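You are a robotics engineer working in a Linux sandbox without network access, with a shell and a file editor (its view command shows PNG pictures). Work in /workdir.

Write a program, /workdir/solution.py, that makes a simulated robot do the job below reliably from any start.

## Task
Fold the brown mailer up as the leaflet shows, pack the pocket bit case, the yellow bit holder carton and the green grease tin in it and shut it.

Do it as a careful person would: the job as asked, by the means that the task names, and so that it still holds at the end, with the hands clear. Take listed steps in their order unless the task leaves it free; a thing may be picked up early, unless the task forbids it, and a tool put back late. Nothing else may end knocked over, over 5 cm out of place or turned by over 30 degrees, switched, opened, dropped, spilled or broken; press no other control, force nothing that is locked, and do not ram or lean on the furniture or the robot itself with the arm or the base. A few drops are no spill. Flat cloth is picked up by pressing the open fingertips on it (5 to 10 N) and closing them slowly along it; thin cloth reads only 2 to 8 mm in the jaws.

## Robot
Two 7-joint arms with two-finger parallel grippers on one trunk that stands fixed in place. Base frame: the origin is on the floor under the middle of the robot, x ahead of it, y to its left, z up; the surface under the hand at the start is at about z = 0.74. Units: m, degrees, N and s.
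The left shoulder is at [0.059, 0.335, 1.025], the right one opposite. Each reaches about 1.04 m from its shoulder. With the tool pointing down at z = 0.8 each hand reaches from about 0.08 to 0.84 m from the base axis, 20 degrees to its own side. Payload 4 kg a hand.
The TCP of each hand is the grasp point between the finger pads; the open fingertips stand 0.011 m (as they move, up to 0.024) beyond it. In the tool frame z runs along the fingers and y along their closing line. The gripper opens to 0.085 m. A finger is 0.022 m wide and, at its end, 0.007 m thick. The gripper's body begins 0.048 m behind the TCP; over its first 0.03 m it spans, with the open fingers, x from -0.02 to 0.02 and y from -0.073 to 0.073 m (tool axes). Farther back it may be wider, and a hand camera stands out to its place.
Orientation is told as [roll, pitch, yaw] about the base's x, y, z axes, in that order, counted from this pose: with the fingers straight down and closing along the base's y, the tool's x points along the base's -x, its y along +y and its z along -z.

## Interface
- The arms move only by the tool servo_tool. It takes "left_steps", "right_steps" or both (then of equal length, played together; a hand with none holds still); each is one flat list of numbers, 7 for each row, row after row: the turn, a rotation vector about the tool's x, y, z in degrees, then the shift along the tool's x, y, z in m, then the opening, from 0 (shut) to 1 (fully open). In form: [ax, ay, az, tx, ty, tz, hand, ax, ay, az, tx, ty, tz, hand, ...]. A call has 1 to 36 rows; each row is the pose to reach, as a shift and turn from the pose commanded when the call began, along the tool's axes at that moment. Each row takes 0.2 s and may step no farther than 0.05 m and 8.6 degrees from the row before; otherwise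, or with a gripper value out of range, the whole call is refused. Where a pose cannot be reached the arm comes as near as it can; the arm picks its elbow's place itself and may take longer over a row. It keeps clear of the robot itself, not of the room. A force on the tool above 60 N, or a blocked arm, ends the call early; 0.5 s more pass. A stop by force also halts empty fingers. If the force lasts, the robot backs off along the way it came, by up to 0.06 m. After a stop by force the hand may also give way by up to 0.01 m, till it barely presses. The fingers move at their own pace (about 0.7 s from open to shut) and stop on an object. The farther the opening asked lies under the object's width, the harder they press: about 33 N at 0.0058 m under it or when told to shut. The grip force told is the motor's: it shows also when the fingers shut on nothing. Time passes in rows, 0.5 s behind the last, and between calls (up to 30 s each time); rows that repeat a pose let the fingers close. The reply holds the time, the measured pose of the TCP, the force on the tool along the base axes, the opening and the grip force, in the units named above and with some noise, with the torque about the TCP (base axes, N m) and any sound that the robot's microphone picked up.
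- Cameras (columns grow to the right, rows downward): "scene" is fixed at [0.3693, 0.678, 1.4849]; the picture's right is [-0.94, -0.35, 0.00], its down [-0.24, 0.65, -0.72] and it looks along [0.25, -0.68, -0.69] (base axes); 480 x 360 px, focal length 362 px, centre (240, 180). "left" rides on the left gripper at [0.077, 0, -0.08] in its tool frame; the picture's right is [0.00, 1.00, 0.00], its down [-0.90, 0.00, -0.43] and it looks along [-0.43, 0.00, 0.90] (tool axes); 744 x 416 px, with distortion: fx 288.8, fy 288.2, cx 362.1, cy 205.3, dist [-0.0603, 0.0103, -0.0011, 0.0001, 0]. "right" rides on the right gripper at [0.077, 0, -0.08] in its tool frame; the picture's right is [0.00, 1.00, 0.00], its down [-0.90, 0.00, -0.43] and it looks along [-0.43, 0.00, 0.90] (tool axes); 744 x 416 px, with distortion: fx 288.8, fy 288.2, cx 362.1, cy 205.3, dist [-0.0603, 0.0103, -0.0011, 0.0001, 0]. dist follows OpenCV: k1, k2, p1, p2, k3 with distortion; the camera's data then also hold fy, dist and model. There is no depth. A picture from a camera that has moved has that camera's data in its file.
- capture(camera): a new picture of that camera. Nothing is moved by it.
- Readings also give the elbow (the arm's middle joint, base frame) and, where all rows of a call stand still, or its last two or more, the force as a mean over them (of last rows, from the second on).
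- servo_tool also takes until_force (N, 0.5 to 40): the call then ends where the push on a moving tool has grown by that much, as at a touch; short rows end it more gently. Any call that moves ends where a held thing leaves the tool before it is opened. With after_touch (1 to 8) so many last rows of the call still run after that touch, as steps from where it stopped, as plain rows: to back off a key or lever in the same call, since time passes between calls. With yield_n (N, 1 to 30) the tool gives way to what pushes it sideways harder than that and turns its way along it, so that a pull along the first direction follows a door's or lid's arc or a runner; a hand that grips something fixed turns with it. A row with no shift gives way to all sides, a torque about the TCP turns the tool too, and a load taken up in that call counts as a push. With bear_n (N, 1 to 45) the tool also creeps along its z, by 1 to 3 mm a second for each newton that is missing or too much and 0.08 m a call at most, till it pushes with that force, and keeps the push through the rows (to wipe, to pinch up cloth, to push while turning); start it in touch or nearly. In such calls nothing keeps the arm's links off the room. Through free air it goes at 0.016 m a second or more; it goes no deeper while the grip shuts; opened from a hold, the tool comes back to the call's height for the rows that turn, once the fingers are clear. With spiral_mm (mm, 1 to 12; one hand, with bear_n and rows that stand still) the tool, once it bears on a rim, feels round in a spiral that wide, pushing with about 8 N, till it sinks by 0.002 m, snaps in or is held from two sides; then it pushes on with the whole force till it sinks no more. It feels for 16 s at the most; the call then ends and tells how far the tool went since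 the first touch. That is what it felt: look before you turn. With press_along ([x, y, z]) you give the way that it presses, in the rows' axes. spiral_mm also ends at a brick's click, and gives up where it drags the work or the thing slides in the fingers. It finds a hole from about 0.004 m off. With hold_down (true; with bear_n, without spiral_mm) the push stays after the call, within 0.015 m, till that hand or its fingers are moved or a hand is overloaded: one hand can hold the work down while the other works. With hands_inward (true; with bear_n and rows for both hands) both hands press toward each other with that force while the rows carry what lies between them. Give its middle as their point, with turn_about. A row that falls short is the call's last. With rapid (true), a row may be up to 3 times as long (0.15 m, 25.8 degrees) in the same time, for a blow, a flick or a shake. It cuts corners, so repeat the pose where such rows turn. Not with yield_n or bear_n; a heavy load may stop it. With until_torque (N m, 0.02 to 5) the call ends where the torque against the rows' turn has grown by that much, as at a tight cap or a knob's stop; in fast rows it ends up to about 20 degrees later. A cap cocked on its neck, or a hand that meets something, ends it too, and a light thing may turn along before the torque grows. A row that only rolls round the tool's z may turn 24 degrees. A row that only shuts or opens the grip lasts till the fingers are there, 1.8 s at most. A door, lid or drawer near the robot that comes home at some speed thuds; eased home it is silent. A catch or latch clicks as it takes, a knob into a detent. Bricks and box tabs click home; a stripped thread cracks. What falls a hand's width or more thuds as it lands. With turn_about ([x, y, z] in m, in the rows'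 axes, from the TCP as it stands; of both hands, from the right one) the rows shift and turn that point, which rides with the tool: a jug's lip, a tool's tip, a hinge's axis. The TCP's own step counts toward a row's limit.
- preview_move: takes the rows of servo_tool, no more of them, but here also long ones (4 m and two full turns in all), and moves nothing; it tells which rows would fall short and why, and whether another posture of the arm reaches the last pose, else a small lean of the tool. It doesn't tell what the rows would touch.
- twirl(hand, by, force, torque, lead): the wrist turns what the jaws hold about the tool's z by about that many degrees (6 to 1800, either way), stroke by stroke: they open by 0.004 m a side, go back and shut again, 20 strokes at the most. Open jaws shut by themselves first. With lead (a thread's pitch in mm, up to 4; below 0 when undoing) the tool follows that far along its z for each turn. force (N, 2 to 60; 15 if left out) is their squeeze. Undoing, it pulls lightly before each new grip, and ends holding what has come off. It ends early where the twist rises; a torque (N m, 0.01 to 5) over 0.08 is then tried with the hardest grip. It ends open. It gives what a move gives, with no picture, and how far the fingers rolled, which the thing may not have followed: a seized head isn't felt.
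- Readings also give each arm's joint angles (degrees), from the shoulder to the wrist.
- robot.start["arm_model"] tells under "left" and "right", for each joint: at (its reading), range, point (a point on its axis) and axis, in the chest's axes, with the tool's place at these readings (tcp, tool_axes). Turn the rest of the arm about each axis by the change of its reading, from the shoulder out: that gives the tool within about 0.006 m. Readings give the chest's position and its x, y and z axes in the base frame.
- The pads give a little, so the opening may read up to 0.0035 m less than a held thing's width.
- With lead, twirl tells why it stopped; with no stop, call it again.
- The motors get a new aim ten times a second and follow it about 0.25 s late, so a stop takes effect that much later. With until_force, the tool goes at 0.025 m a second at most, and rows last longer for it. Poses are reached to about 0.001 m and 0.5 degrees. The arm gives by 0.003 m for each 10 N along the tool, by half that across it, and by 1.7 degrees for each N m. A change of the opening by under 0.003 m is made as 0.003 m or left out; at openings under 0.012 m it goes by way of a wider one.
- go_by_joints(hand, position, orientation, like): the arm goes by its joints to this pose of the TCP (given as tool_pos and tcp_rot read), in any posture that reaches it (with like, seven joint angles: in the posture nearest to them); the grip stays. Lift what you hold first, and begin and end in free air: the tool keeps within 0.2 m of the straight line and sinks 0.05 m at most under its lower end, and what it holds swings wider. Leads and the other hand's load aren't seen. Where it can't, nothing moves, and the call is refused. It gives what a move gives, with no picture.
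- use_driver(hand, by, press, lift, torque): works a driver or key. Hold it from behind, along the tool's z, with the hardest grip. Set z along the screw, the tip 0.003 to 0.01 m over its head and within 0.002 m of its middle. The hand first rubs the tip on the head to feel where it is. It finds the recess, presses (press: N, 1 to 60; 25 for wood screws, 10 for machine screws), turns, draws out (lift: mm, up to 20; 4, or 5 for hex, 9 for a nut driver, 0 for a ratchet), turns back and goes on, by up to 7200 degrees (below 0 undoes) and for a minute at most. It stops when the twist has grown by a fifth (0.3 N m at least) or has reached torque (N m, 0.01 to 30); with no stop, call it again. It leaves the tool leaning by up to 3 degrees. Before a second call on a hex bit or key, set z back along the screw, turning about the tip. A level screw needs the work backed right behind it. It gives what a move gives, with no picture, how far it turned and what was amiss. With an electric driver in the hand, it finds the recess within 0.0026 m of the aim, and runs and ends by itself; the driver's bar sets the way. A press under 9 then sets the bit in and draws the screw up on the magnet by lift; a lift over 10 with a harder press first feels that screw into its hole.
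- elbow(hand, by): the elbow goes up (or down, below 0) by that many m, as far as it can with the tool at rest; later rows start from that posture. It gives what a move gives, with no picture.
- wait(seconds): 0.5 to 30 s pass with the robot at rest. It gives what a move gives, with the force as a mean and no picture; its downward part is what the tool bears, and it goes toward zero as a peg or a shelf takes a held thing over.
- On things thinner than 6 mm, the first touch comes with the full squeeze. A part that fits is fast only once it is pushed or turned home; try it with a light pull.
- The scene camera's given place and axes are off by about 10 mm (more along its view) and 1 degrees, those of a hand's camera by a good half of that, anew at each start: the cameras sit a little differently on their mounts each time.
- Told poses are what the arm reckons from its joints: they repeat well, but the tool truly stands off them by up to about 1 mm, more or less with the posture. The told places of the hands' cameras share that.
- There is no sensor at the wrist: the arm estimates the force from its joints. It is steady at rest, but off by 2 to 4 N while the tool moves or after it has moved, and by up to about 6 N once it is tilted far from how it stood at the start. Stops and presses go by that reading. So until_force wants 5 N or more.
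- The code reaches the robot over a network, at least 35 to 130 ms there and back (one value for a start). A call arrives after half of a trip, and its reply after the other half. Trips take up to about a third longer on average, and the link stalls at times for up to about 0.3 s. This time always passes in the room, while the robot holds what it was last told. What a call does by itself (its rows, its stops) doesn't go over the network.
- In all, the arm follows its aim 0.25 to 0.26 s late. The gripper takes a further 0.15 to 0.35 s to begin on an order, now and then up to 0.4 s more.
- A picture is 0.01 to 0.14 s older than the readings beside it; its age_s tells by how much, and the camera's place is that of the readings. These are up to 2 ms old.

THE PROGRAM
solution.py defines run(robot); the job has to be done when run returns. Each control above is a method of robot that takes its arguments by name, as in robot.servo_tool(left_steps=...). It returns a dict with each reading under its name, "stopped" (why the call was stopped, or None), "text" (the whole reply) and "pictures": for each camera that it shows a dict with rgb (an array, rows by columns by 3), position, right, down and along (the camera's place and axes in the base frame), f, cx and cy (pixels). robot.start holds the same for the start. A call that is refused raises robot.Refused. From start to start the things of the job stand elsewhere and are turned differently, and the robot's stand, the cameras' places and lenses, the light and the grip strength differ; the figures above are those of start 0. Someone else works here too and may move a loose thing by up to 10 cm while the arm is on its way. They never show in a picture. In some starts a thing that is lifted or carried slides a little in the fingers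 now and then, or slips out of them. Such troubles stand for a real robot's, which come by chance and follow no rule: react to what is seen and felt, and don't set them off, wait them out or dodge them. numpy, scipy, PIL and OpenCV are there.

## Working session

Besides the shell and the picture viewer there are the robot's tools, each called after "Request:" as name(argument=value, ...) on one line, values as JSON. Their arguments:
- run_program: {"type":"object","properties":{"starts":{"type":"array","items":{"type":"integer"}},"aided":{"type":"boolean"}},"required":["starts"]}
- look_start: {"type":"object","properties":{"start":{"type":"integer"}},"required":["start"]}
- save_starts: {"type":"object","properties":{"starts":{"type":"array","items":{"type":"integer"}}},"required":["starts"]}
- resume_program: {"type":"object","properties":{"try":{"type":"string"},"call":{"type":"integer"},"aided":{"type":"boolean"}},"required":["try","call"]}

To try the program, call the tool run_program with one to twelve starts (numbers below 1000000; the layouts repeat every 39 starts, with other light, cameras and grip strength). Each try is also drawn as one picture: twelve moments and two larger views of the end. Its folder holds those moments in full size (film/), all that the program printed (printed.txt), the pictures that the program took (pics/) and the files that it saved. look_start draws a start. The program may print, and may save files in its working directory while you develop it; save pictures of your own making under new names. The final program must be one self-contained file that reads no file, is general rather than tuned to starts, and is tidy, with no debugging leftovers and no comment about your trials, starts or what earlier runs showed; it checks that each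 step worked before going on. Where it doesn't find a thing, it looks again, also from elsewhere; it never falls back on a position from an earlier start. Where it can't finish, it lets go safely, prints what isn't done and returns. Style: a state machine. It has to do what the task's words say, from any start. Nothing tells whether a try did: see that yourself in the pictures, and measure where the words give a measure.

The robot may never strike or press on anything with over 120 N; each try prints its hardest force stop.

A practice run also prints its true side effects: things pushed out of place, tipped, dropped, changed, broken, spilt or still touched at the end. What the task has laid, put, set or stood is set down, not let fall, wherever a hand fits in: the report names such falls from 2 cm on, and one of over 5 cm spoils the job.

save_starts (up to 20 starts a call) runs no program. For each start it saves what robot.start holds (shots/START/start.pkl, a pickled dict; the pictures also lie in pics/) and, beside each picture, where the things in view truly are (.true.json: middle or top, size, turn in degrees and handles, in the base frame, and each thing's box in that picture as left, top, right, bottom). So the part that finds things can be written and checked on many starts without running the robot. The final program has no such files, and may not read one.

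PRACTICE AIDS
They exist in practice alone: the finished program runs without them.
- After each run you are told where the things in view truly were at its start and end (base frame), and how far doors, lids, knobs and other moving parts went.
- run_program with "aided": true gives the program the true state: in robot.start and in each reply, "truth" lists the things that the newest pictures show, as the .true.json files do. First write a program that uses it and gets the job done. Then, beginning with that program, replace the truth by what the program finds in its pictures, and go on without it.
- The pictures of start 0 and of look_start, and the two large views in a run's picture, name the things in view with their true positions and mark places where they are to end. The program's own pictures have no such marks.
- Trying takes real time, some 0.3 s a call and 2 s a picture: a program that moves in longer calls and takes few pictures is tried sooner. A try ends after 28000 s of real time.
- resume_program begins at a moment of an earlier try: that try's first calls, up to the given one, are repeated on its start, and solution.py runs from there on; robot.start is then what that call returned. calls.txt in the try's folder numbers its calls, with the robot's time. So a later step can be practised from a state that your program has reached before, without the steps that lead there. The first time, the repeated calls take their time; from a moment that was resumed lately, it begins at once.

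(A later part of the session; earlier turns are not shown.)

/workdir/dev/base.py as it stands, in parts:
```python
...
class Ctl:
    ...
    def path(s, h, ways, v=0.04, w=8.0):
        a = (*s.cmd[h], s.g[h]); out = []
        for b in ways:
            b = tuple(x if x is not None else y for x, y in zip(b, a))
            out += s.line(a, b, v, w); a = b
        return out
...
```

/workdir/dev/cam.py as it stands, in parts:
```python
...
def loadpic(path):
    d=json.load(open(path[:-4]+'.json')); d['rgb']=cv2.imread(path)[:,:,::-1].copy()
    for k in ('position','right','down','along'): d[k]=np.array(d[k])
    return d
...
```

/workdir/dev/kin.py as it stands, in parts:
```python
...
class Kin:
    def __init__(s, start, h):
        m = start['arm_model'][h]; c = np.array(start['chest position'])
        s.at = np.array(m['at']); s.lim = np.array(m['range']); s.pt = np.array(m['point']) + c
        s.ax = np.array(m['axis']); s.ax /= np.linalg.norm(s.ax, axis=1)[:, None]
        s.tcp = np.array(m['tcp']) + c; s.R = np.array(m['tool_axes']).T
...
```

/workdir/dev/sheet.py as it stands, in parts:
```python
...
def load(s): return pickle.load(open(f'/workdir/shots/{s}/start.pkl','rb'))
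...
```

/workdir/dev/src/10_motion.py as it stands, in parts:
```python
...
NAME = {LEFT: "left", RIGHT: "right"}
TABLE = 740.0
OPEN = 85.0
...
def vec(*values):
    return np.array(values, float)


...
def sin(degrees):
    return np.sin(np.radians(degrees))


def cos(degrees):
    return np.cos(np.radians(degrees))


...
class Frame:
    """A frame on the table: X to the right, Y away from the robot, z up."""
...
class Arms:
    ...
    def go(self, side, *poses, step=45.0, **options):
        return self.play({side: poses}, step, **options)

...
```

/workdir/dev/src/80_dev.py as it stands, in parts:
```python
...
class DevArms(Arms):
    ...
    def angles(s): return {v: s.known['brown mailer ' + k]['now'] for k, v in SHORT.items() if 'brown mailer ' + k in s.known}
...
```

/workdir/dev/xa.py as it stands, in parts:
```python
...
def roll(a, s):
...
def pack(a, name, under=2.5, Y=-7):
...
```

View /workdir/view/p.png

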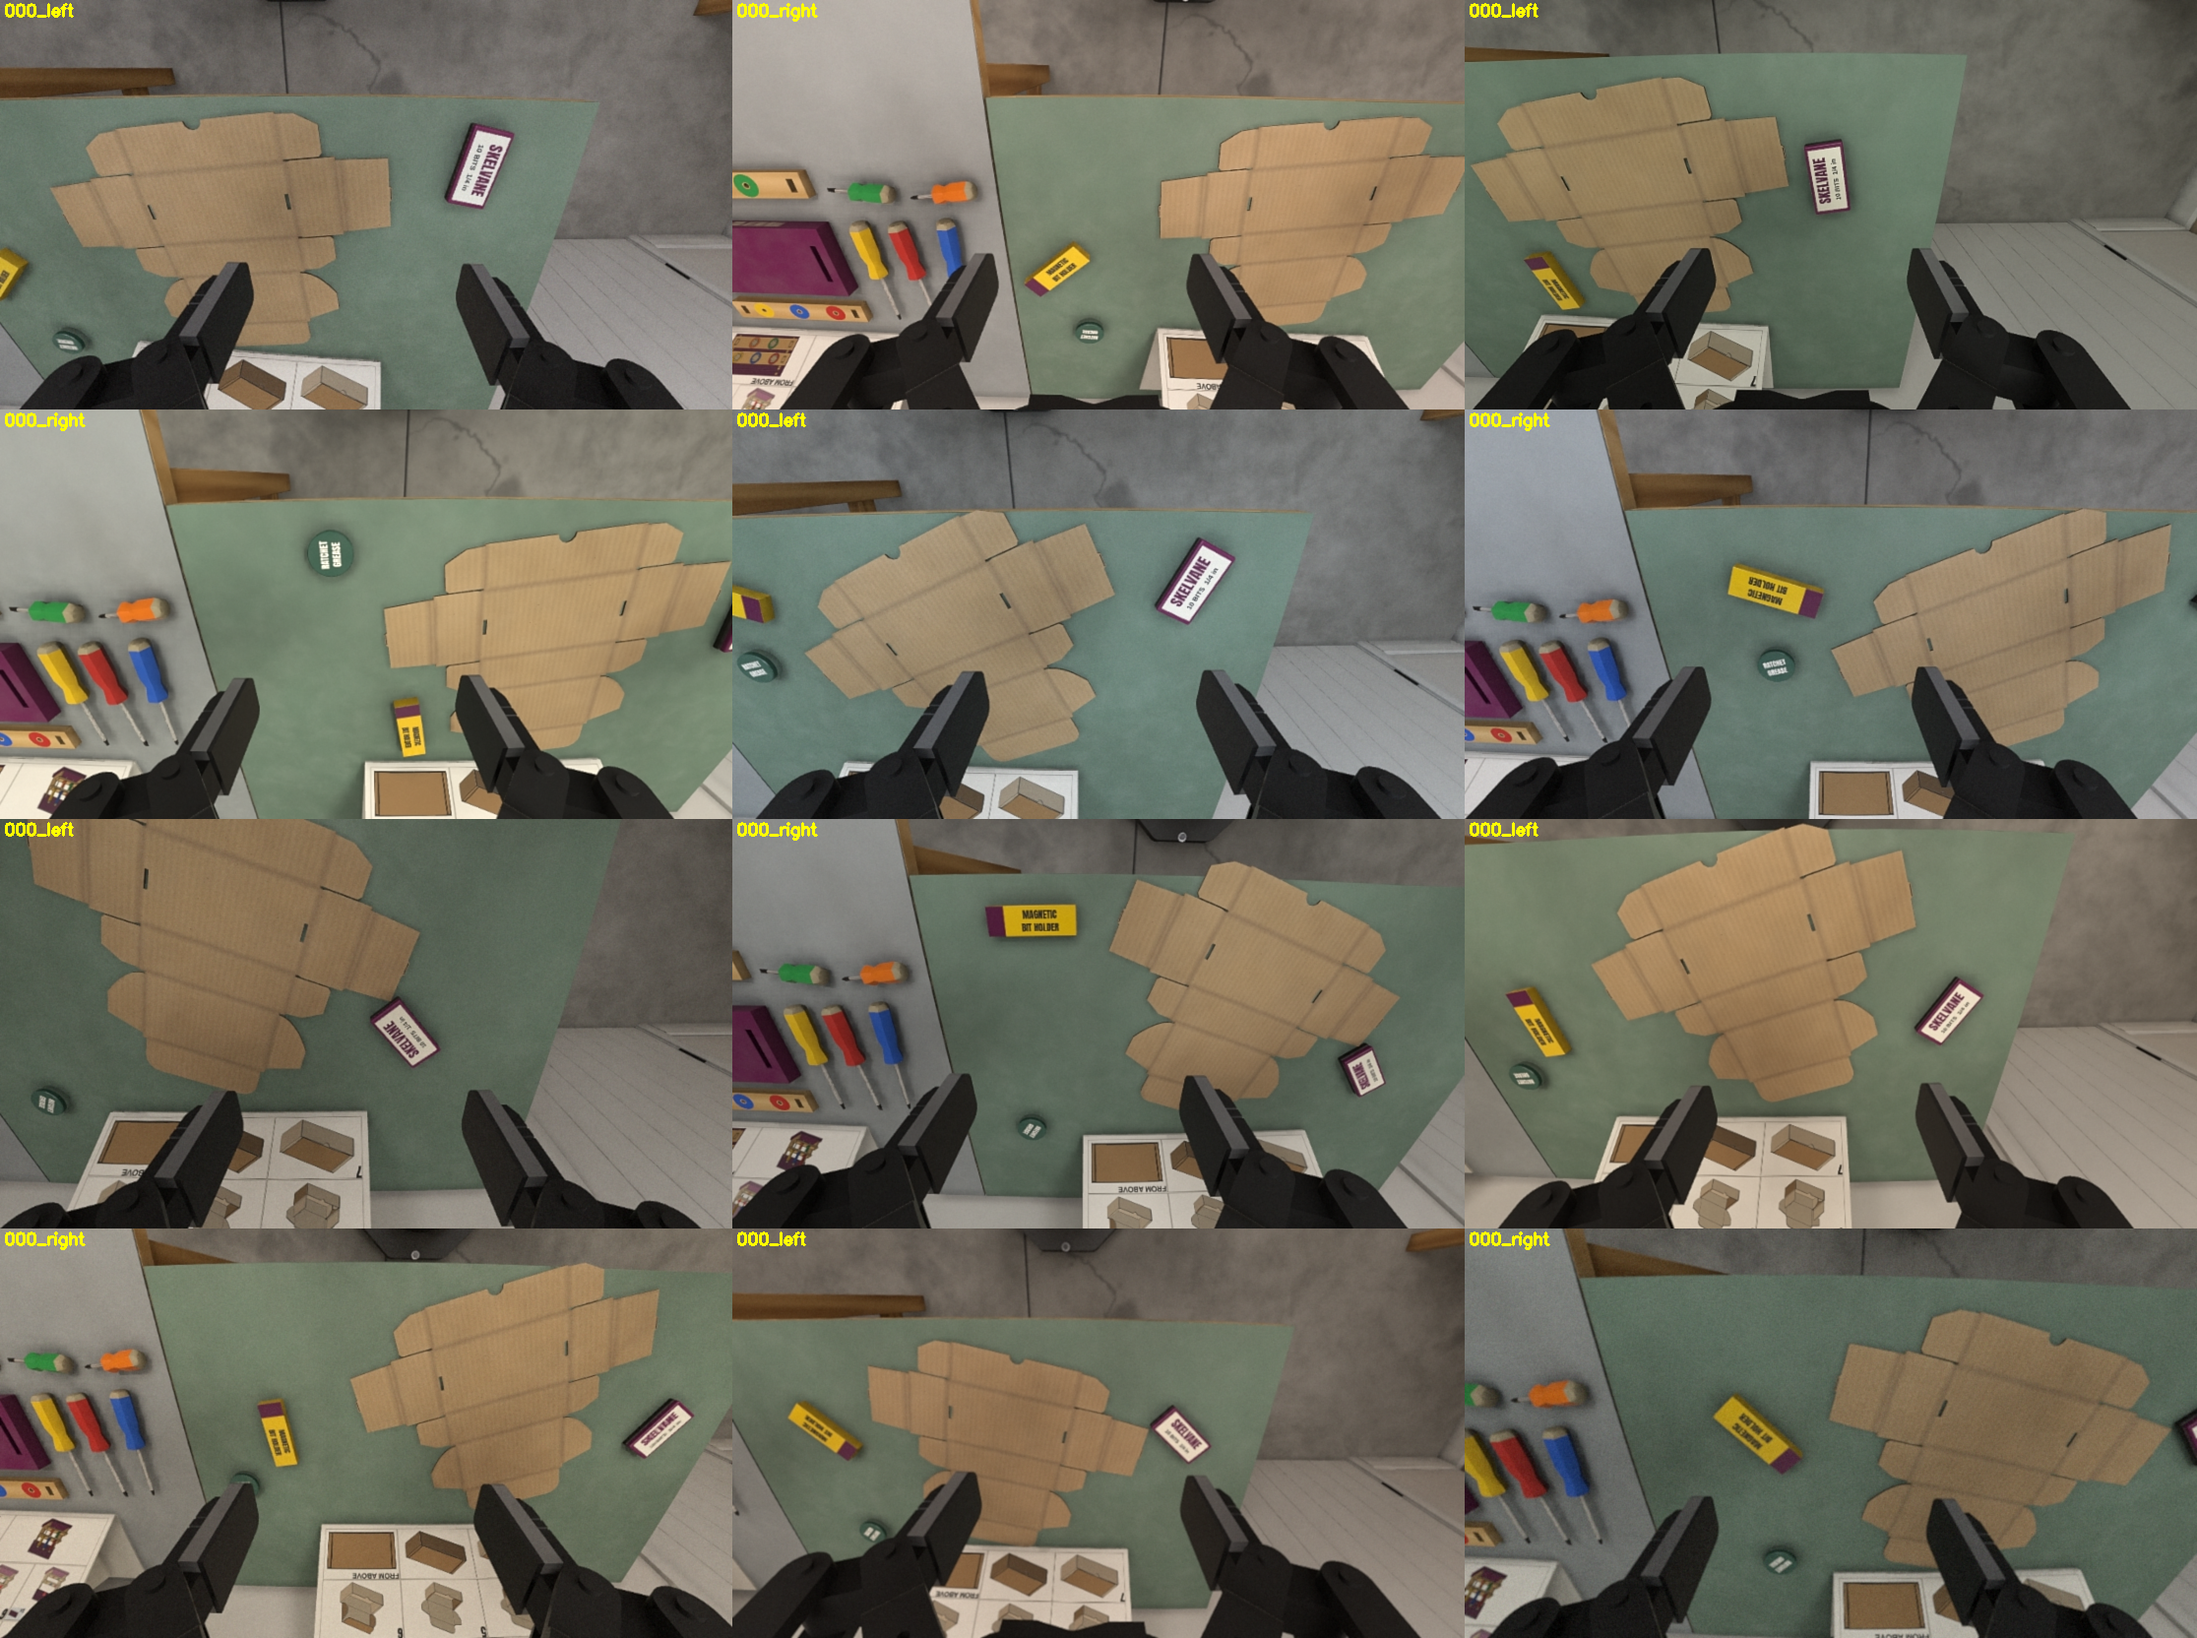

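```bash
cd /workdir && cat > /tmp/c.py <<'E'
import cv2,numpy as np
def show(path,pts):
    im=cv2.GaussianBlur(cv2.imread(path)[:,:,::-1].astype(np.float32),(0,0),1)+4
    u,v=np.log(im[...,0]/im[...,1]),np.log(im[...,2]/im[...,1]); t=(u<-0.08)&(v<0.05)&(im[...,1]>44)
    du,dv=np.median(u[t])+.14,np.median(v[t])+.14
    print(path,'cast',round(du,2),round(dv,2),'tg',np.median(im[...,1][t]).round())
    for n,(x,y) in pts.items(): print(f'   {n:12s} u{u[y,x]-du:5.2f} v{v[y,x]-dv:5.2f} g{im[y,x,1]-4:4.0f}')
P='runs/034_start22/pics/'
show(P+'189_right.png',{'tin':(335,240),'tinskirt':(370,188),'tinbody':(370,182),'shadow':(425,225),'yellow':(120,220),'yellowside':(170,225),'purple':(80,185),'finger':(200,340),'pad':(266,300),'greytable':(350,390)})
show(P+'173_left.png',{'rim':(360,152),'label':(340,170),'base':(370,140),'side':(370,145),'floor':(720,260)})
show(P+'169_left.png',{'lid':(120,100),'floor':(290,110),'inwall':(230,40),'outwall':(320,175),'ground':(600,200),'leaflet':(60,250),'leafbrown':(100,220)})
show(P+'197_right.png',{'dark':(370,360),'tin':(330,280),'boxfloor':(430,200),'front':(230,120),'rim':(370,190),'label':(410,165)})
show(P+'170_right.png',{'wood':(160,290)})
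show('shots/9/pics/000_right.png',{'tin':(300,262),'yellow':(285,160),'purple':(350,197),'card':(560,220),'wood':(200,85),'floor':(400,40)})
show('shots/30/pics/000_right.png',{'tin':(308,340),'yellow':(272,185),'purple':(325,235),'card':(560,220),'wood':(170,30),'floor':(400,20)})
E
python3 /tmp/c.py; python3 - <<'E'
import cv2
P='/workdir/runs/034_start22/pics/'
a=cv2.imread(P+'189_right.png')[130:330,30:460]; b=cv2.imread(P+'173_left.png')[125:325,280:470]; c=cv2.imread(P+'194_right.png')[170:370,290:470]
cv2.imwrite('/workdir/view/p.png',cv2.resize(cv2.hconcat([a,b,c]),None,fx=2,fy=2,interpolation=cv2.INTER_CUBIC))
E
```

```text
runs/034_start22/pics/189_right.png cast -0.02 -0.0 tg 98.0
   tin          u-0.40 v-0.18 g  64
   tinskirt     u-0.42 v-0.21 g  47
   tinbody      u-0.17 v-0.15 g  55
   shadow       u-0.15 v-0.16 g  63
   yellow       u 0.19 v-1.08 g 161
   yellowside   u 0.19 v-1.42 g  57
   purple       u 0.55 v 0.34 g  44
   finger       u-0.02 v-0.09 g  26
   pad          u-0.05 v-0.09 g  28
   greytable    u-0.02 v-0.02 g 115
runs/034_start22/pics/173_left.png cast -0.03 0.03 tg 96.0
   rim          u 0.86 v 0.58 g  30
   label        u 0.04 v-0.10 g 157
   base         u-0.01 v-0.08 g  33
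   side         u 0.75 v 0.50 g  28
   floor        u 0.03 v-0.07 g  80
runs/034_start22/pics/169_left.png cast -0.02 0.03 tg 120.0
   lid          u 0.18 v-0.28 g  91
   floor        u 0.18 v-0.30 g 129
   inwall       u 0.26 v-0.40 g  73
   outwall      u 0.19 v-0.36 g  64
   ground       u 0.02 v-0.07 g  94
   leaflet      u 0.02 v-0.06 g 201
   leafbrown    u 0.23 v-0.37 g 106
runs/034_start22/pics/197_right.png cast -0.0 0.01 tg 109.0
   dark         u 0.26 v-0.49 g  20
   tin          u-0.26 v-0.21 g  21
   boxfloor     u 0.18 v-0.32 g  32
   front        u 0.29 v-0.46 g  37
   rim          u 0.74 v 0.44 g  22
   label        u 0.03 v-0.12 g 123
runs/034_start22/pics/170_right.png cast -0.02 -0.0 tg 114.0
   wood         u 0.28 v-0.52 g  62
shots/9/pics/000_right.png cast -0.02 0.06 tg 124.0
   tin          u-0.36 v-0.16 g  87
   yellow       u 0.18 v-1.06 g 109
   purple       u 0.60 v 0.35 g  48
   card         u 0.17 v-0.30 g 130
   wood         u 0.36 v-0.54 g  59
   floor        u 0.02 v-0.08 g  98
shots/30/pics/000_right.png cast -0.01 -0.0 tg 103.0
   tin          u-0.23 v-0.13 g  78
   yellow       u 0.20 v-1.69 g 144
   purple       u 0.55 v 0.31 g  41
   card         u 0.19 v-0.29 g 103
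   wood         u 0.28 v-0.50 g  65
   floor        u 0.03 v-0.05 g  74
```

View /workdir/view/p.png

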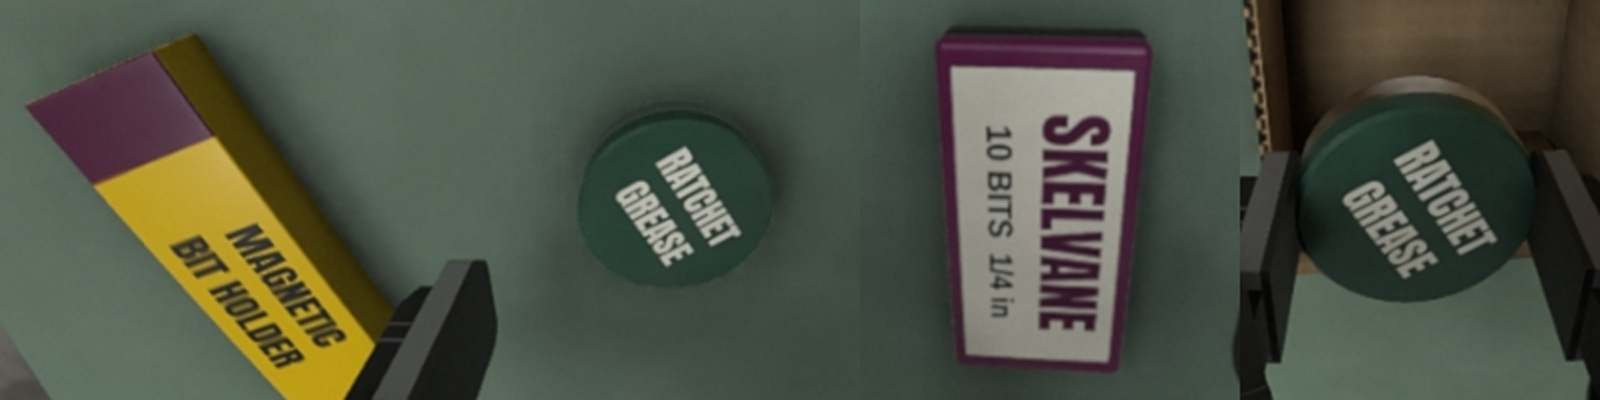

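```bash
cd /workdir && mkdir -p dev/old && cp -r dev/src dev/old/src_034 && cp dev/xa.py dev/old/xa_034.py && cat > dev/src/20_shapes.py <<'E'
def slab(outline, low, high):
    return vec(*[(x, y, z) for z in (low, high) for x, y in outline])


def mirrored(half):
    return [*half, *[(-x, y) for x, y in half]]


def rounded(x, y, radius):
    """The corner at (x, y) of an outline round the origin, rounded off."""
    return [(x - np.sign(x) * radius * (1 - cos(a)), y - np.sign(y) * radius * (1 - sin(a))) for a in range(0, 91, 18)]


class Body:
    """A thing made of convex parts on hinges, and what is believed of its place and angles.

    A part is (name, parent, direction from the hinge, the hinge's distance, corners)."""

    def __init__(self, name, paint, parts):
        self.name, self.paint = name, paint
        names = [part[0] for part in parts]
        self.keys = ["x", "y", "z", "yaw", "pitch", "roll"] + names[1:]
        self.values = np.zeros(len(self.keys))
        self.corners = [part[4] for part in parts]
        self.parents = [None] + [names.index(part[1]) for part in parts[1:]]
        outward = vec(*[(*part[2], 0) for part in parts])
        self.pivots = outward * vec(*[part[3] for part in parts])[:, None] + (0, 0, CARD / 2)
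        self.hinges = np.cross(outward, (0, 0, 1))
        self.moved_by = np.zeros((len(parts), len(self.keys)))
        self.moved_by[:, :6] = 1
        for index, parent in enumerate(self.parents[1:], 1):
            self.moved_by[index] = self.moved_by[parent]
            self.moved_by[index, 5 + index] = 1

    def __getitem__(self, key):
        return self.values[self.keys.index(key)]

    def __setitem__(self, key, value):
        self.values[self.keys.index(key)] = value

    @property
    def frame(self):
        return Frame(self["x"], self["y"], self["yaw"])

    def placed(self, values):
        """The parts' corners, and for each value how a point p moves with it: shift + turn x p."""
        axes = Rotation.from_euler("ZYX", values[3:6], degrees=True).as_matrix()
        frames = [(axes, values[:3] + (0, 0, TABLE))]
        turns, centres = [vec(0, 0, 0)] * 3 + [vec(0, 0, 1), axes[:, 1], axes[:, 0]], [frames[0][1]] * 6
        folds = Rotation.from_rotvec(self.hinges * np.radians(np.r_[0, values[6:]])[:, None]).as_matrix()
        for parent, fold, pivot, hinge in zip(self.parents[1:], folds[1:], self.pivots[1:], self.hinges[1:]):
            axes, origin = frames[parent]
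            frames.append((axes @ fold, origin + axes @ (pivot - fold @ pivot)))
            turns.append(axes @ hinge)
            centres.append(origin + axes @ pivot)
        turns = np.radians(turns)
        shifts = np.cross(centres, turns) + np.eye(len(turns), 3)
        return [corners @ axes.T + origin for corners, (axes, origin) in zip(self.corners, frames)], shifts, turns


def mailer():
    """The blank, with X to the right and Y toward the lid."""
    def panel(name, parent, direction, hinge, outline):
        return name, parent, direction, hinge, slab(outline, 0, CARD)

    parts = [panel("base", None, (0, 0), 0, mirrored([(98.3, -51.5), (98.3, 51.5)])),
             panel("front", "base", (0, -1), 51.5, mirrored([(95, -51.5), (95, -109)])),
             panel("back", "base", (0, 1), 51.5, mirrored([(95, 51.5), (95, 109.8)])),
             panel("lid", "back", (0, 1), 109.8, mirrored([(87, 109.8), (87, 209.6)])),
             panel("tuck", "lid", (0, 1), 209.6, mirrored([(83, 209.6), *rounded(83, 261, 20)]))]
    ear = [(95, 54.5), (142, 54.5), (142, 91), (118, 108), (95, 108)]
    sides = [("front ear", "front", 95, [(x, -y) for x, y in ear]),
             ("back ear", "back", 95, ear),
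             ("wing", "lid", 87, [(87, 112), (97, 115), (112, 122), (127, 137), (137, 155), (137, 186), (87, 203)]),
             ("outer", "base", 98.3, [(98.3, -53), (156.3, -53), (156.3, 53), (98.3, 53)]),
             ("top", "outer", 156.3, [(156.3, -53), (163.1, -53), (163.1, 53), (156.3, 53)]),
             ("inner", "top", 163.1, [(163.1, -49), (219, -46), (219, 46), (163.1, 49)])]
    for side in NAME:
        for name, parent, hinge, outline in sides:
            parent = (parent, side) if parent in ("outer", "top") else parent
            parts.append(panel((name, side), parent, (side, 0), hinge, [(side * x, y) for x, y in outline]))
    return Body("brown mailer", "card", parts)


class Item(Body):
    """A thing to pack. Only its upper part, from paint_from on, has its colour."""

    def __init__(self, name, paint, size, radius, paint_from, berth):
        self.length, self.width, self.height = size
        self.round, self.berth = self.length == self.width, berth
        outline = mirrored([*rounded(size[0] / 2, size[1] / 2, radius), *rounded(size[0] / 2, -size[1] / 2, radius)])
        super().__init__(name, paint, [("body", None, (0, 0), 0, slab(outline, paint_from, self.height))])


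def items():
    """In the order of packing, each with its berth: its X in the box and the height of its underside when let go."""
    return [Item("pocket bit case", "purple", (96, 48, 17), 4, 9, (-27, 16)),
            Item("green grease tin", "green", (51, 51, 16), 25.5, 10, (49.5, 16)),
            Item("yellow bit holder carton", "yellow", (110, 36, 16), 0, 0, (0, 21.5))]


E
cat > dev/src/30_vision.py <<'E'
def sample(image, pixels):
    pixels = pixels.astype(np.float32)
    flat = pixels.reshape(-1, pixels.shape[-2], 2)
    return cv2.remap(image, flat[..., 0], flat[..., 1], cv2.INTER_LINEAR).reshape(pixels.shape[:-1])


def ramp(values, low, high):
    return np.clip((values - low) / (high - low), 0, 1).astype(np.float32)


class View:
    """A picture without its lens distortion, sorted by colour. Colours are told against the table's green."""

    def __init__(self, picture, mount):
        self.mount = mount
        self.told = 1000 * vec(*picture["position"]), vec(picture["right"], picture["down"], picture["along"])
        self.focal, self.centre = vec(picture["f"], picture["fy"]), vec(picture["cx"], picture["cy"])
        lens = vec((self.focal[0], 0, self.centre[0]), (0, self.focal[1], self.centre[1]), (0, 0, 1))
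        rgb = cv2.undistort(np.asarray(picture["rgb"], np.float32), lens, vec(*picture["dist"]))
        logs = np.log(cv2.GaussianBlur(rgb, (0, 0), 0.8) + 4)
        red, blue, light = logs[..., 0] - logs[..., 1], logs[..., 2] - logs[..., 1], np.exp(logs[..., 1])
        green = (red < -0.06) & (red > -0.27) & (blue < 0.02) & (light > 50)
        if green.mean() > 0.05:
            red, blue = red - np.median(red[green]) - 0.14, blue - np.median(blue[green]) - 0.14
        dark = (light < 48) & (np.abs(red) < 0.1) & (np.abs(blue + 0.05) < 0.15)
        dark = cv2.morphologyEx(dark.astype(np.uint8), cv2.MORPH_OPEN, np.ones((5, 5)))
        self.clear = 1 - cv2.dilate(dark, np.ones((9, 9))).astype(np.float32)
        self.table = ramp(red, -0.04, -0.1) * ramp(red, -0.25, -0.2) * ramp(np.abs(blue + 0.14), 0.14, 0.08) * self.clear
        purple, yellow = ramp(np.minimum(red, blue + 0.2), 0.08, 0.45), ramp(red - blue, 0.7, 1.1) * (red < 0.36)
        self.paints = {"card": ramp(red - blue, 0.08, 0.42) * (red - blue < 1.0) * (blue < 0), "purple": purple,
                       "green": ramp(red, -0.16, -0.3) * (blue < 0), "yellow": np.maximum(yellow, purple)}
        self.marks = dict(self.paints, yellow=yellow)
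        self.settle()

    def settle(self):
        """Takes the camera's place from the told one and the error of its mount."""
        position, axes = self.told
        self.position = position + self.mount[:3] @ axes
        self.axes = Rotation.from_rotvec(self.mount[3:], degrees=True).as_matrix().T @ axes

    def project(self, points):
        ahead = (points - self.position) @ self.axes.T
        return np.clip(ahead[..., :2] / np.maximum(ahead[..., 2:], 10) * self.focal + self.centre, -2000, 2000)

    def on_level(self, pixel, height):
        ray = np.r_[(pixel - self.centre) / self.focal, 1] @ self.axes
        return self.position + ray * (TABLE + height - self.position[2]) / min(ray[2], -0.05)

    def cover(self, parts):
        """The pixels that these parts cover, and each part's rim as (corners, pixels)."""
        mask, rims = np.zeros(self.clear.shape, np.uint8), []
        for corners in parts:
            pixels = self.project(corners)
            hull = cv2.convexHull(pixels.astype(np.float32), returnPoints=False)[:, 0]
            cv2.fillConvexPoly(mask, (16 * pixels[hull]).astype(np.int32), 1, shift=4)
            rims.append((corners[hull], pixels[hull]))
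        return mask, rims

    def outline(self, parts, spacing):
        """Points along the outline of these parts in the picture, their outward normals and their parts."""
        mask, rims = self.cover(parts)
        start, side = (np.concatenate(each) for each in zip(*[(corners, np.roll(corners, -1, 0) - corners) for corners, _ in rims]))
        run = np.concatenate([np.roll(pixels, -1, 0) - pixels for _, pixels in rims])
        owner = np.concatenate([[index] * len(pixels) for index, (_, pixels) in enumerate(rims)])
        length = np.linalg.norm(run, axis=1) + 1e-9
        ends = np.cumsum(length)
        along = np.arange(spacing / 2, ends[-1], spacing)
        edge = np.searchsorted(ends, along)
        points = start[edge] + side[edge] * (1 - (ends[edge] - along) / length[edge])[:, None]
        normals = run[edge, ::-1] * (1, -1) / length[edge, None]
        beyond = self.project(points)[None] + normals * vec(2, 4)[:, None, None]
        free = (sample((1 - mask).astype(np.float32), beyond) > 0.5).all(0) if len(points) else np.zeros(0, bool)
        return points[free], normals[free], owner[edge][free]

    def edges(self, paint, pixels, normals, reach):
        """How far out from these pixels the paint ends, and how sure that is (nan where hidden)."""
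        steps = np.arange(-reach - 3, reach + 3.1, 0.5)
        line = pixels[:, None] + normals[:, None] * steps[:, None]
        drop = cv2.filter2D(sample(self.paints[paint], line), -1, vec([2, 3, 3, 2, 0, -2, -3, -3, -2]) / 10)
        best = 6 + np.argmax((drop * (1 - 0.3 * (steps / (reach + 3)) ** 2))[:, 6:-6], axis=1)
        rows = np.arange(len(pixels))
        before, peak, after = (drop[rows, best + k] for k in (-1, 0, 1))
        offset = steps[best] + 0.25 * np.clip((after - before) / np.maximum(2 * peak - before - after, 1e-3), -1, 1)
        clear = sample(self.clear, line) > 0.5
        sure = ramp(peak, 0.2, 0.5) * clear[rows, best]
        return offset, np.where(clear[:, len(steps) // 2] | (sure > 0), sure, np.nan)


def search(body, view, span, turn):
    """Moves the body over the table, within a span and a turn, to where its outline matches best."""
    size = np.linalg.norm(np.concatenate(body.corners)[:, :2], axis=1).max()
    step = np.clip(size / 30, 3, 7)
    line = np.arange(-round(span / step), round(span / step) + 1) * step
    shifts = np.stack(np.meshgrid(line, line, 0), -1).reshape(-1, 1, 3)
    paint = cv2.GaussianBlur(view.paints[body.paint], (0, 0), step / 3)
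    best, count = (-1, body.values), int(np.radians(turn) * size / step / 2)
    for yaw in np.linspace(-turn, turn, 2 * count + 1) * (count > 0):
        values = body.values + yaw * np.eye(len(body.keys))[3]
        points, normals, _ = view.outline(body.placed(values)[0], 1.6 * step)
        if len(points) > 8:
            pixels, across = view.project(points + shifts), normals * step * 0.6
            scores = (sample(paint, pixels - across) - sample(paint, pixels + across)).sum(1) / (len(points) + 5)
            values[:3] += shifts[scores.argmax(), 0]
            best = max(best, (scores.max(), values), key=lambda each: each[0])
    body.values = best[1]


def scan(body, view, hinge, angles):
    """Sets a hinge to the angle that explains the picture best; a tie keeps the present angle."""
    paint = view.paints[body.paint]
    gain, now, scores = (2 * paint - 1) * np.maximum(view.clear, paint), body[hinge], []
    for angle in (now, *angles):
        body[hinge] = angle
        mask, _ = view.cover(body.placed(body.values)[0])
        scores.append((float(gain[mask > 0].sum()) - 3 * abs(angle - now), angle))
    body[hinge] = max(scores)[1]


def refine(body, views, spreads, reaches=(9, 6, 4, 3, 2), mounts=()):
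    """Fits the values named in spreads, and these camera mounts, to the body's outline.

    Tells which share of the outline in sight then lies on an edge of the body's paint."""
    unknowns = [body.values, *mounts]
    spread = np.r_[[spreads.get(key, 1e-3) for key in body.keys], ([8] * 3 + [1] * 3) * len(mounts)]
    prior = np.r_[body.values, np.zeros(6 * len(mounts))]
    for reach in reaches:
        matrix, pull = np.diag(spread ** -2.0), (prior - np.concatenate(unknowns)) / spread ** 2
        parts, shifts, turns = body.placed(body.values)
        matches = []
        for view in views:
            points, normals, owners = view.outline(parts, 3)
            if not len(points):
                continue
            offset, sure = view.edges(body.paint, view.project(points), normals, reach)
            matches.extend(((sure > 0.5) & (np.abs(offset) < 1.8))[~np.isnan(sure)])
            ahead = (points - view.position) @ view.axes.T
            slope = normals * view.focal / ahead[:, 2:]
            slope = np.c_[slope, -(slope * ahead[:, :2]).sum(1) / ahead[:, 2]]
            way = slope @ view.axes
            rates = [(way @ shifts.T + np.cross(points, way) @ turns.T) * body.moved_by[owners]]
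            rates += [-np.c_[slope, np.radians(np.cross(ahead, slope))] * (mount is view.mount) for mount in mounts]
            rates, weight = np.hstack(rates), 0.3 * np.nan_to_num(sure) / (1 + (2.5 * offset / reach) ** 2) ** 2
            matrix += rates.T @ (rates * weight[:, None])
            pull += rates.T @ (weight * offset)
        change = np.split(np.linalg.solve(matrix, pull), len(body.values) + 6 * np.arange(len(mounts)))
        for unknown, part in zip(unknowns, change):
            unknown += part
        for view in views:
            view.settle()
    return sum(matches) / (len(matches) + 5)


def spot(body, view, turn, within=lambda point: True):
    """Looks for a body that lies on the table at every patch of its colour; tells how well the best fits."""
    marks = cv2.morphologyEx((view.marks[body.paint] > 0.6).astype(np.uint8), cv2.MORPH_CLOSE, np.ones((5, 5)))
    _, _, stats, centres = cv2.connectedComponentsWithStats(marks)
    size = np.linalg.norm(np.concatenate(body.corners)[:, :2], axis=1).max()
    start, best = body.values.copy(), (0, body.values)
    for patch in [index for index in 1 + np.argsort(-stats[1:, 4]) if stats[index, 4] > 25][:12]:
        point = view.on_level(centres[patch], body.corners[0][:, 2].max())
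        if within(point) and stats[patch, 4] * (np.linalg.norm(point - view.position) / view.focal[0] / size) ** 2 > 0.12:
            body.values = np.r_[point[:2], start[2:]]
            search(body, view, 0.4 * size, turn)
            fit = refine(body, [view], {"x": 20, "y": 20, "z": 4, "yaw": 10})
            best = max(best, (fit, body.values), key=lambda each: each[0])
    body.values = best[1]
    body["z"] = start[2]
    return best[0]


E
sed -i 's/^TABLE = 740.0$/TABLE = 740.0\nCARD = 2.8/' dev/src/10_motion.py
cat > dev/vis.py <<'E'
import sys, json, glob, pickle, time
exec(''.join(open(f).read() for f in sorted(glob.glob('/workdir/dev/src/[1-3]*.py'))))
sys.path.insert(0, '/workdir/dev'); from cam import loadpic
np.set_printoptions(precision=2, suppress=True, linewidth=170)
def image(pic):
    K = vec((pic['f'], 0, pic['cx']), (0, pic['fy'], pic['cy']), (0, 0, 1))
    return cv2.undistort(np.ascontiguousarray(pic['rgb'][:, :, ::-1]), K, vec(*pic['dist']))
def draw(im, view, body, k=1):
    pts, nor, _ = view.outline(body.placed(body.values)[0], 3)
    if not len(pts): return im
    px = view.project(pts); off, sure = view.edges(body.paint, px, nor, 2)
    for p, o, s in zip(px, off, sure):
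        c = (255, 0, 0) if np.isnan(s) else (0, 255, 0) if s > .5 and abs(o) < 1.8 else (0, 0, 255)
        cv2.circle(im, tuple(((p + .5) * k * 16 - 8).astype(int).tolist()), 10, c, -1, cv2.LINE_AA, 4)
    return im
def grid(ims, cols, out):
    while len(ims) % cols: ims.append(ims[0] * 0)
    cv2.imwrite(out, cv2.vconcat([cv2.hconcat(ims[i:i + cols]) for i in range(0, len(ims), cols)]))
E
cat > dev/t1.py <<'E'
exec(open('/workdir/dev/vis.py').read())
L = json.load(open('dev/layouts.json')); t0 = time.time()
for i in range(39):
    l = L[str(i)]; line = f'{i:2d} '
    for c in ('left', 'right'):
        p = loadpic(f'shots/{i}/pics/000_{c}.png'); v = View(p, np.zeros(6))
        m = mailer(); q = spot(m, v, 180, lambda p: 300 < p[0] < 800 and abs(p[1]) < 350)
        line += f"| {q:.2f} {m['x']-1000*l['m'][0]:3.0f} {m['y']-1000*l['m'][1]:3.0f} {(m['yaw']-l['m'][2]+180)%360-180:2.0f} "
        for it in items():
            q = spot(it, v, 0 if it.round else 90, lambda p: 300 < p[0] < 1000 and abs(p[1]) < 500); t = l['items'][it.name]
            line += f" {it.paint[0]}{q:.2f}/{np.hypot(it['x']-1000*t[0], it['y']-1000*t[1]):3.0f}" if q else '          '
    print(line)
print(time.time() - t0)
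E
python3 dev/t1.py
```

```text
 0 | 0.92   2  -1 -0  p0.67/  6 g0.71/  6 y0.24/366| 0.88   1   2  0  p0.11/768 g0.82/ 11 y0.69/  3
 1 | 0.92 -11   6 -1  p0.65/ 11 g0.86/ 19 y0.87/ 11| 0.90   2  -2 -1  p0.11/608 g0.86/ 11 y0.86/  1
 2 | 0.91   4  -5 -0  p0.46/ 27           y0.45/  4| 0.88  -6  -7 -0            g0.92/  7 y0.89/  8
 3 | 0.91  -3  -6 -0  p0.94/  7           y0.46/ 13| 0.91   0  -1  1  p0.12/471 g0.91/  4 y0.82/  5
 4 | 0.92  -8  -7  0  p0.65/  9 g0.83/ 14 y0.19/ 32| 0.91  -2  -2  0  p0.11/664 g0.86/  4 y0.91/  6
 5 | 0.92  -5   2  0  p0.57/  8 g0.78/ 11          | 0.92   0   5  0  p0.11/667 g0.88/  9 y0.90/  8
 6 | 0.90   5  -3  0  p0.48/  6 g0.83/ 11 y0.68/  8| 0.91  -9   2  1  p0.67/ 15 g0.86/  5 y0.87/  3
 7 | 0.91   3   1  1  p0.94/  3 g0.88/  4 y0.37/ 41| 0.91  -2  -1  0  p0.11/719 g0.86/  6 y0.89/  2
 8 | 0.90  -2  -1  1  p0.31/ 17 g0.80/  5 y0.36/ 29| 0.92  -3  -4 -0  p0.26/ 35 g0.82/ 11 y0.68/  8
 9 | 0.89  -1   2  0  p0.66/  4 g0.80/  0 y0.19/ 37| 0.90  -2  -2  0  p0.11/547 g0.88/  3 y0.92/  4
10 | 0.78  -2  -2 -0  p0.63/  2 g0.80/ 10          | 0.92   1   0  0  p0.23/ 30 g0.86/  3 y0.86/  4
11 | 0.81   2   7 -0  p0.64/ 11           y0.58/ 11| 0.88  -5  -6  0  p0.12/772 g0.14/139 y0.78/  8
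12 | 0.93  -2   6  0  p0.62/  7 g0.76/  2 y0.78/  4| 0.92   0  -1  0  p0.53/ 17 g0.82/ 11 y0.69/  5
13 | 0.87   1  -6 -1  p0.66/  9           y0.54/ 13| 0.89   4  -0 -0  p0.12/809 g0.88/  5 y0.53/  3
14 | 0.83  -7   5 -0  p0.67/  7 g0.85/  4          | 0.89   3  -1  0  p0.12/675 g0.86/  9 y0.86/  8
15 | 0.93   0  -2 -0  p0.57/ 14 g0.83/ 17          | 0.92  -2  -5 -1  p0.50/  5 g0.85/ 10 y0.92/  6
16 | 0.85  -1 -11  0  p0.76/ 13 g0.89/  6 y0.87/ 11| 0.92  -4   4  0  p0.10/705 g0.88/  9 y0.77/  9
17 | 0.83  -3  -2 -1  p0.67/  3 g0.78/ 17          | 0.90   2  -8 -0  p0.12/649 g0.87/ 13 y0.67/  6
18 | 0.90  -8  -2 -0  p0.26/ 25 g0.84/ 10 y0.69/ 11| 0.91  -1  -3  0  p0.52/  6 g0.90/  2 y0.86/  4
19 | 0.93   6  -2 -0  p0.16/ 27 g0.75/ 13 y0.66/ 10| 0.91  -9   8  0  p0.51/ 21 g0.77/ 10 y0.91/  3
20 | 0.89 -12   1  0  p0.64/  9 g0.73/ 14          | 0.87   4  -7 -0  p0.23/ 60 g0.86/  7 y0.84/  6
21 | 0.84  -1  -2 -0  p0.50/  8 g0.72/ 21 y0.63/ 14| 0.93  -7  -2  1  p0.10/735 g0.88/  4 y0.85/  1
22 | 0.90  -0  -5  0  p0.27/ 13 g0.88/ 11 y0.14/ 31| 0.93   0   3  0  p0.47/  8 g0.87/  5 y0.84/  2
23 | 0.91   0   1  1  p0.63/  2 g0.82/  5 y0.79/  2| 0.90  -1  -4  1  p0.13/713 g0.88/  3 y0.91/  5
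24 | 0.89  -4  -0 -1  p0.29/ 31 g0.79/  6 y0.46/ 17| 0.90  -4  -3 -0  p0.12/746 g0.87/  4 y0.88/  2
25 | 0.91   0  -5  1  p0.64/  5 g0.80/  3 y0.83/ 11| 0.91  -5   5  0  p0.62/ 16 g0.64/  6 y0.76/  3
26 | 0.90  -1  -3 -1  p0.66/  3 g0.86/  8 y0.13/ 47| 0.91  -7  -4 -1  p0.32/ 32 g0.89/ 10 y0.85/ 10
27 | 0.96   2   2  0  p0.62/  2 g0.70/ 13 y0.65/ 14| 0.91   3 -13  0  p0.57/ 22 g0.85/ 11 y0.83/ 12
28 | 0.90   7   4  1  p0.59/  4 g0.83/ 16 y0.61/ 16| 0.91  -1   5  0  p0.31/ 14 g0.87/  5 y0.89/  5
29 | 0.91  -2  -1 -0  p0.95/  1                    | 0.92  -5  -2  0  p0.11/695 g0.88/  2 y0.84/  6
30 | 0.92  -5  -3 -1  p0.28/ 24 g0.68/ 15 y0.68/  9| 0.90   1  -0 -0  p0.11/552 g0.81/  3 y0.90/  3
31 | 0.91   2  -1  1  p0.68/  3 g0.74/  3 y0.87/ 12| 0.92  -1  -7  0  p0.12/711 g0.86/  9 y0.82/  8
32 | 0.86  -1   1  0  p0.91/  2 g0.86/  9 y0.80/  3| 0.93   6  -2  0  p0.70/ 23 g0.79/  9 y0.68/  1
33 | 0.91   7   3 -0  p0.95/  9           y0.42/ 28| 0.92  -1  -3 -0  p0.13/641 g0.89/  6 y0.87/ 15
34 | 0.90  -2  -3  0  p0.95/  2 g0.88/  2 y0.19/ 56| 0.91  -1  -3 -0  p0.10/741 g0.86/  5 y0.91/  3
35 | 0.89   1   0 -0  p0.65/  4 g0.90/  4          | 0.91  -6  -2  1  p0.29/ 29 g0.88/  1 y0.87/  4
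36 | 0.90  -3   3  0  p0.63/  6 g0.85/  5 y0.17/ 36| 0.89   3   2  0  p0.58/ 11 g0.88/  2 y0.84/  6
37 | 0.89   4   0  1  p0.64/  2 g0.84/  6 y0.59/ 14| 0.91   2  -7  0  p0.67/  9 g0.83/  7 y0.72/ 11
38 | 0.85   7   6 -0  p0.84/ 10 g0.81/  9 y0.33/ 41| 0.88 -10  -1 -0  p0.10/706 g0.80/  4 y0.92/  5
75.50706624984741
```

```bash
cd /workdir && python3 - <<'E'
s=open('dev/src/30_vision.py').read()
s=s.replace('''class View:''','''def filled(paint):
    """The paint with the labels and print inside its patches painted over."""
    patches, _ = cv2.findContours(cv2.dilate((paint > 0.5).astype(np.uint8), np.ones((3, 3))), cv2.RETR_EXTERNAL, cv2.CHAIN_APPROX_SIMPLE)
    inside = np.zeros_like(paint)
    for patch in patches:
        cv2.fillConvexPoly(inside, cv2.convexHull(patch), 1)
    return np.maximum(paint, cv2.erode(inside, np.ones((7, 7))))


class View:''')
s=s.replace('''"purple": purple,
                       "green": ramp(red, -0.16, -0.3) * (blue < 0), "yellow": np.maximum(yellow, purple)}''','''"purple": filled(purple),
                       "green": filled(ramp(red, -0.16, -0.3) * (blue < 0)), "yellow": np.maximum(filled(yellow), purple)}''')
open('dev/src/30_vision.py','w').write(s)
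E
cat > dev/t1.py <<'E'
exec(open('/workdir/dev/vis.py').read())
L = json.load(open('dev/layouts.json')); t0 = time.time(); ims=[]; Q={}
for i in range(39):
    l = L[str(i)]
    for it,c in zip(items(), ('left', 'right','right')):
        p = loadpic(f'shots/{i}/pics/000_{c}.png'); v = View(p, np.zeros(6))
        m = mailer(); m['x'],m['y'],m['yaw']=1000*l['m'][0],1000*l['m'][1],l['m'][2]; refine(m,[v],{'yaw':0.3},mounts=[v.mount])
        q = spot(it, v, 0 if it.round else 90, lambda p: 300 < p[0] < 1000 and abs(p[1]) < 500); t = l['items'][it.name]
        e=np.hypot(it['x']-1000*t[0], it['y']-1000*t[1]); Q.setdefault(it.paint,[]).append(f'{q:.2f}/{e:.0f}')
        if (q<0.7 or e>6) and len(ims)<16:
            px=v.project(vec(1000*t[0],1000*t[1],750)).round().astype(int); im=cv2.resize(image(p),None,fx=2,fy=2,interpolation=cv2.INTER_CUBIC); draw(im,v,it,2)
            im=cv2.getRectSubPix(im,(260,220),(2.*px[0],2.*px[1])); cv2.putText(im,f'{i} {q:.2f} {e:.0f}',(3,15),0,.5,(0,255,255)); ims.append(im)
for k in Q: print(k,' '.join(Q[k]))
grid(ims,6,'view/p.png'); print(time.time() - t0)
E
python3 dev/t1.py
```

```text
purple 0.67/3 0.65/2 0.81/2 0.93/1 0.65/2 0.57/1 0.50/0 0.94/3 0.49/2 0.66/1 0.63/1 0.64/3 0.62/4 0.66/2 0.66/1 0.88/1 0.79/1 0.67/1 0.49/2 0.18/634 0.66/1 0.50/4 0.51/0 0.63/3 0.68/1 0.64/1 0.66/2 0.63/0 0.59/1 0.95/1 0.28/18 0.66/4 0.80/1 0.95/3 0.95/2 0.65/1 0.64/3 0.63/3 0.76/1
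green 0.82/5 0.86/4 0.92/2 0.91/2 0.86/2 0.88/2 0.87/3 0.86/5 0.82/4 0.88/3 0.83/2 0.31/323 0.78/5 0.88/3 0.86/2 0.82/3 0.88/2 0.84/2 0.90/2 0.77/2 0.86/3 0.86/2 0.87/2 0.88/4 0.84/2 0.64/4 0.89/1 0.82/2 0.87/3 0.88/1 0.82/4 0.81/2 0.81/4 0.90/2 0.81/3 0.88/2 0.88/5 0.81/4 0.80/2
yellow 0.83/0 0.87/3 0.89/4 0.84/5 0.89/2 0.91/3 0.88/2 0.89/1 0.68/2 0.93/2 0.86/2 0.80/1 0.91/2 0.72/2 0.85/3 0.92/3 0.90/1 0.82/3 0.87/1 0.90/4 0.83/1 0.84/2 0.84/1 0.88/1 0.88/5 0.76/1 0.85/4 0.82/0 0.85/0 0.81/4 0.89/1 0.83/2 0.83/2 0.83/3 0.88/2 0.86/1 0.84/1 0.67/0 0.90/4
7.204925537109375
```

View /workdir/view/p.png

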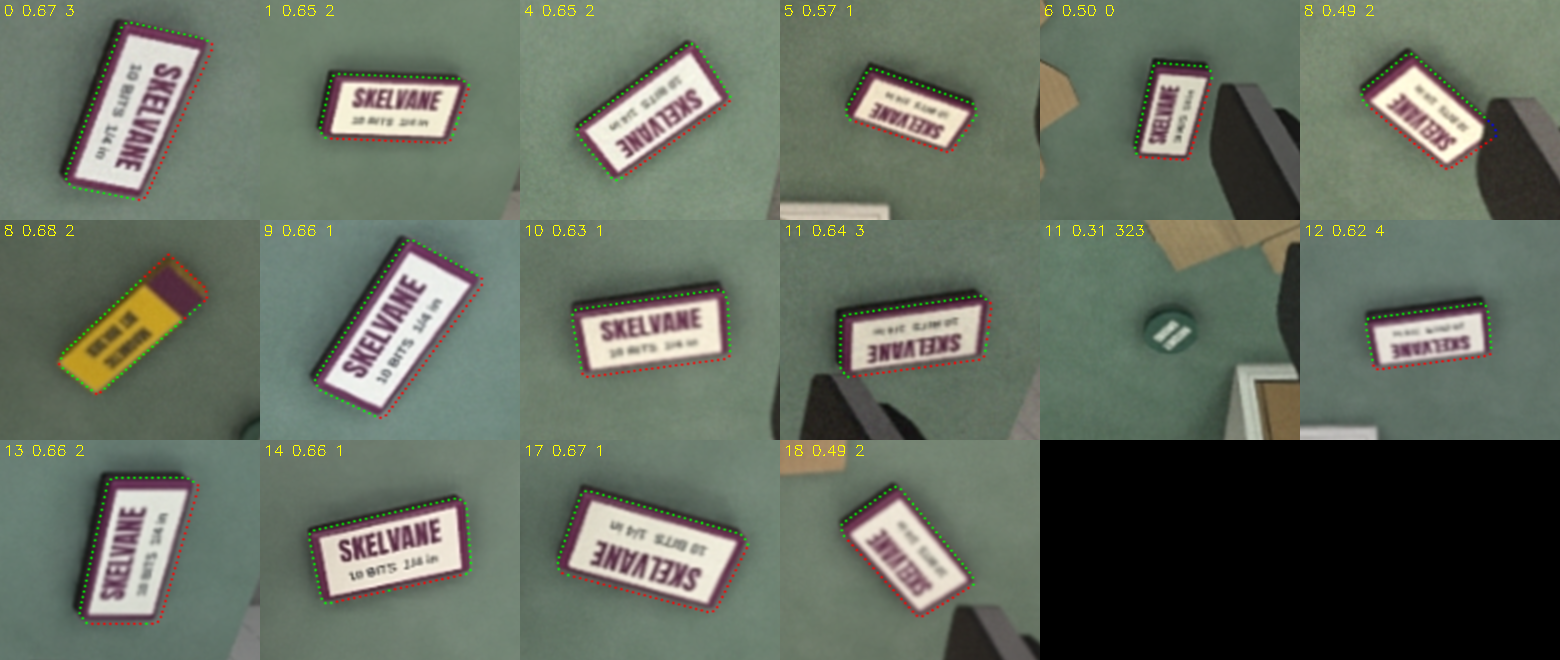

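```bash
cd /workdir && python3 - <<'E'
s=open('dev/src/30_vision.py').read()
s=s.replace('ramp(np.minimum(red, blue + 0.2), 0.08, 0.45)','ramp(np.minimum(red, blue + 0.12), 0.03, 0.2)')
s=s.replace('filled(ramp(red, -0.16, -0.3) * (blue < 0)), "yellow": np.maximum(filled(yellow), purple)}','filled(ramp(red, -0.165, -0.26) * (blue < 0)), "yellow": filled(np.maximum(yellow, purple))}')
open('dev/src/30_vision.py','w').write(s)
E
python3 dev/t1.py
```

```text
purple 0.94/2 0.90/3 0.94/3 0.94/2 0.93/1 0.65/2 0.89/1 0.94/2 0.72/2 0.94/1 0.78/2 0.89/1 0.62/2 0.84/1 0.94/1 0.93/3 0.93/1 0.94/1 0.91/2 0.58/3 0.67/1 0.67/2 0.86/1 0.66/2 0.93/2 0.67/2 0.68/4 0.67/2 0.62/3 0.95/2 0.84/2 0.94/2 0.93/1 0.95/0 0.95/2 0.94/1 0.67/2 0.69/2 0.95/1
green 0.85/7 0.86/5 0.92/2 0.91/2 0.86/2 0.88/3 0.87/3 0.86/6 0.87/5 0.88/4 0.86/2 0.00/853 0.82/7 0.88/3 0.87/2 0.85/3 0.88/3 0.87/3 0.90/3 0.77/3 0.86/4 0.88/3 0.87/3 0.88/5 0.87/2 0.65/4 0.89/1 0.85/3 0.87/4 0.88/1 0.82/5 0.86/4 0.81/5 0.90/2 0.86/4 0.88/2 0.88/6 0.86/5 0.82/4
yellow 0.86/1 0.88/3 0.89/4 0.85/5 0.89/1 0.92/2 0.91/2 0.90/1 0.68/2 0.92/1 0.88/2 0.83/1 0.91/2 0.82/3 0.87/3 0.94/3 0.90/1 0.82/3 0.87/0 0.90/4 0.85/0 0.87/2 0.84/1 0.90/1 0.88/5 0.76/1 0.85/5 0.82/0 0.86/0 0.81/4 0.90/1 0.80/2 0.87/2 0.78/3 0.89/1 0.85/1 0.85/1 0.69/1 0.90/3
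6.848960876464844
```

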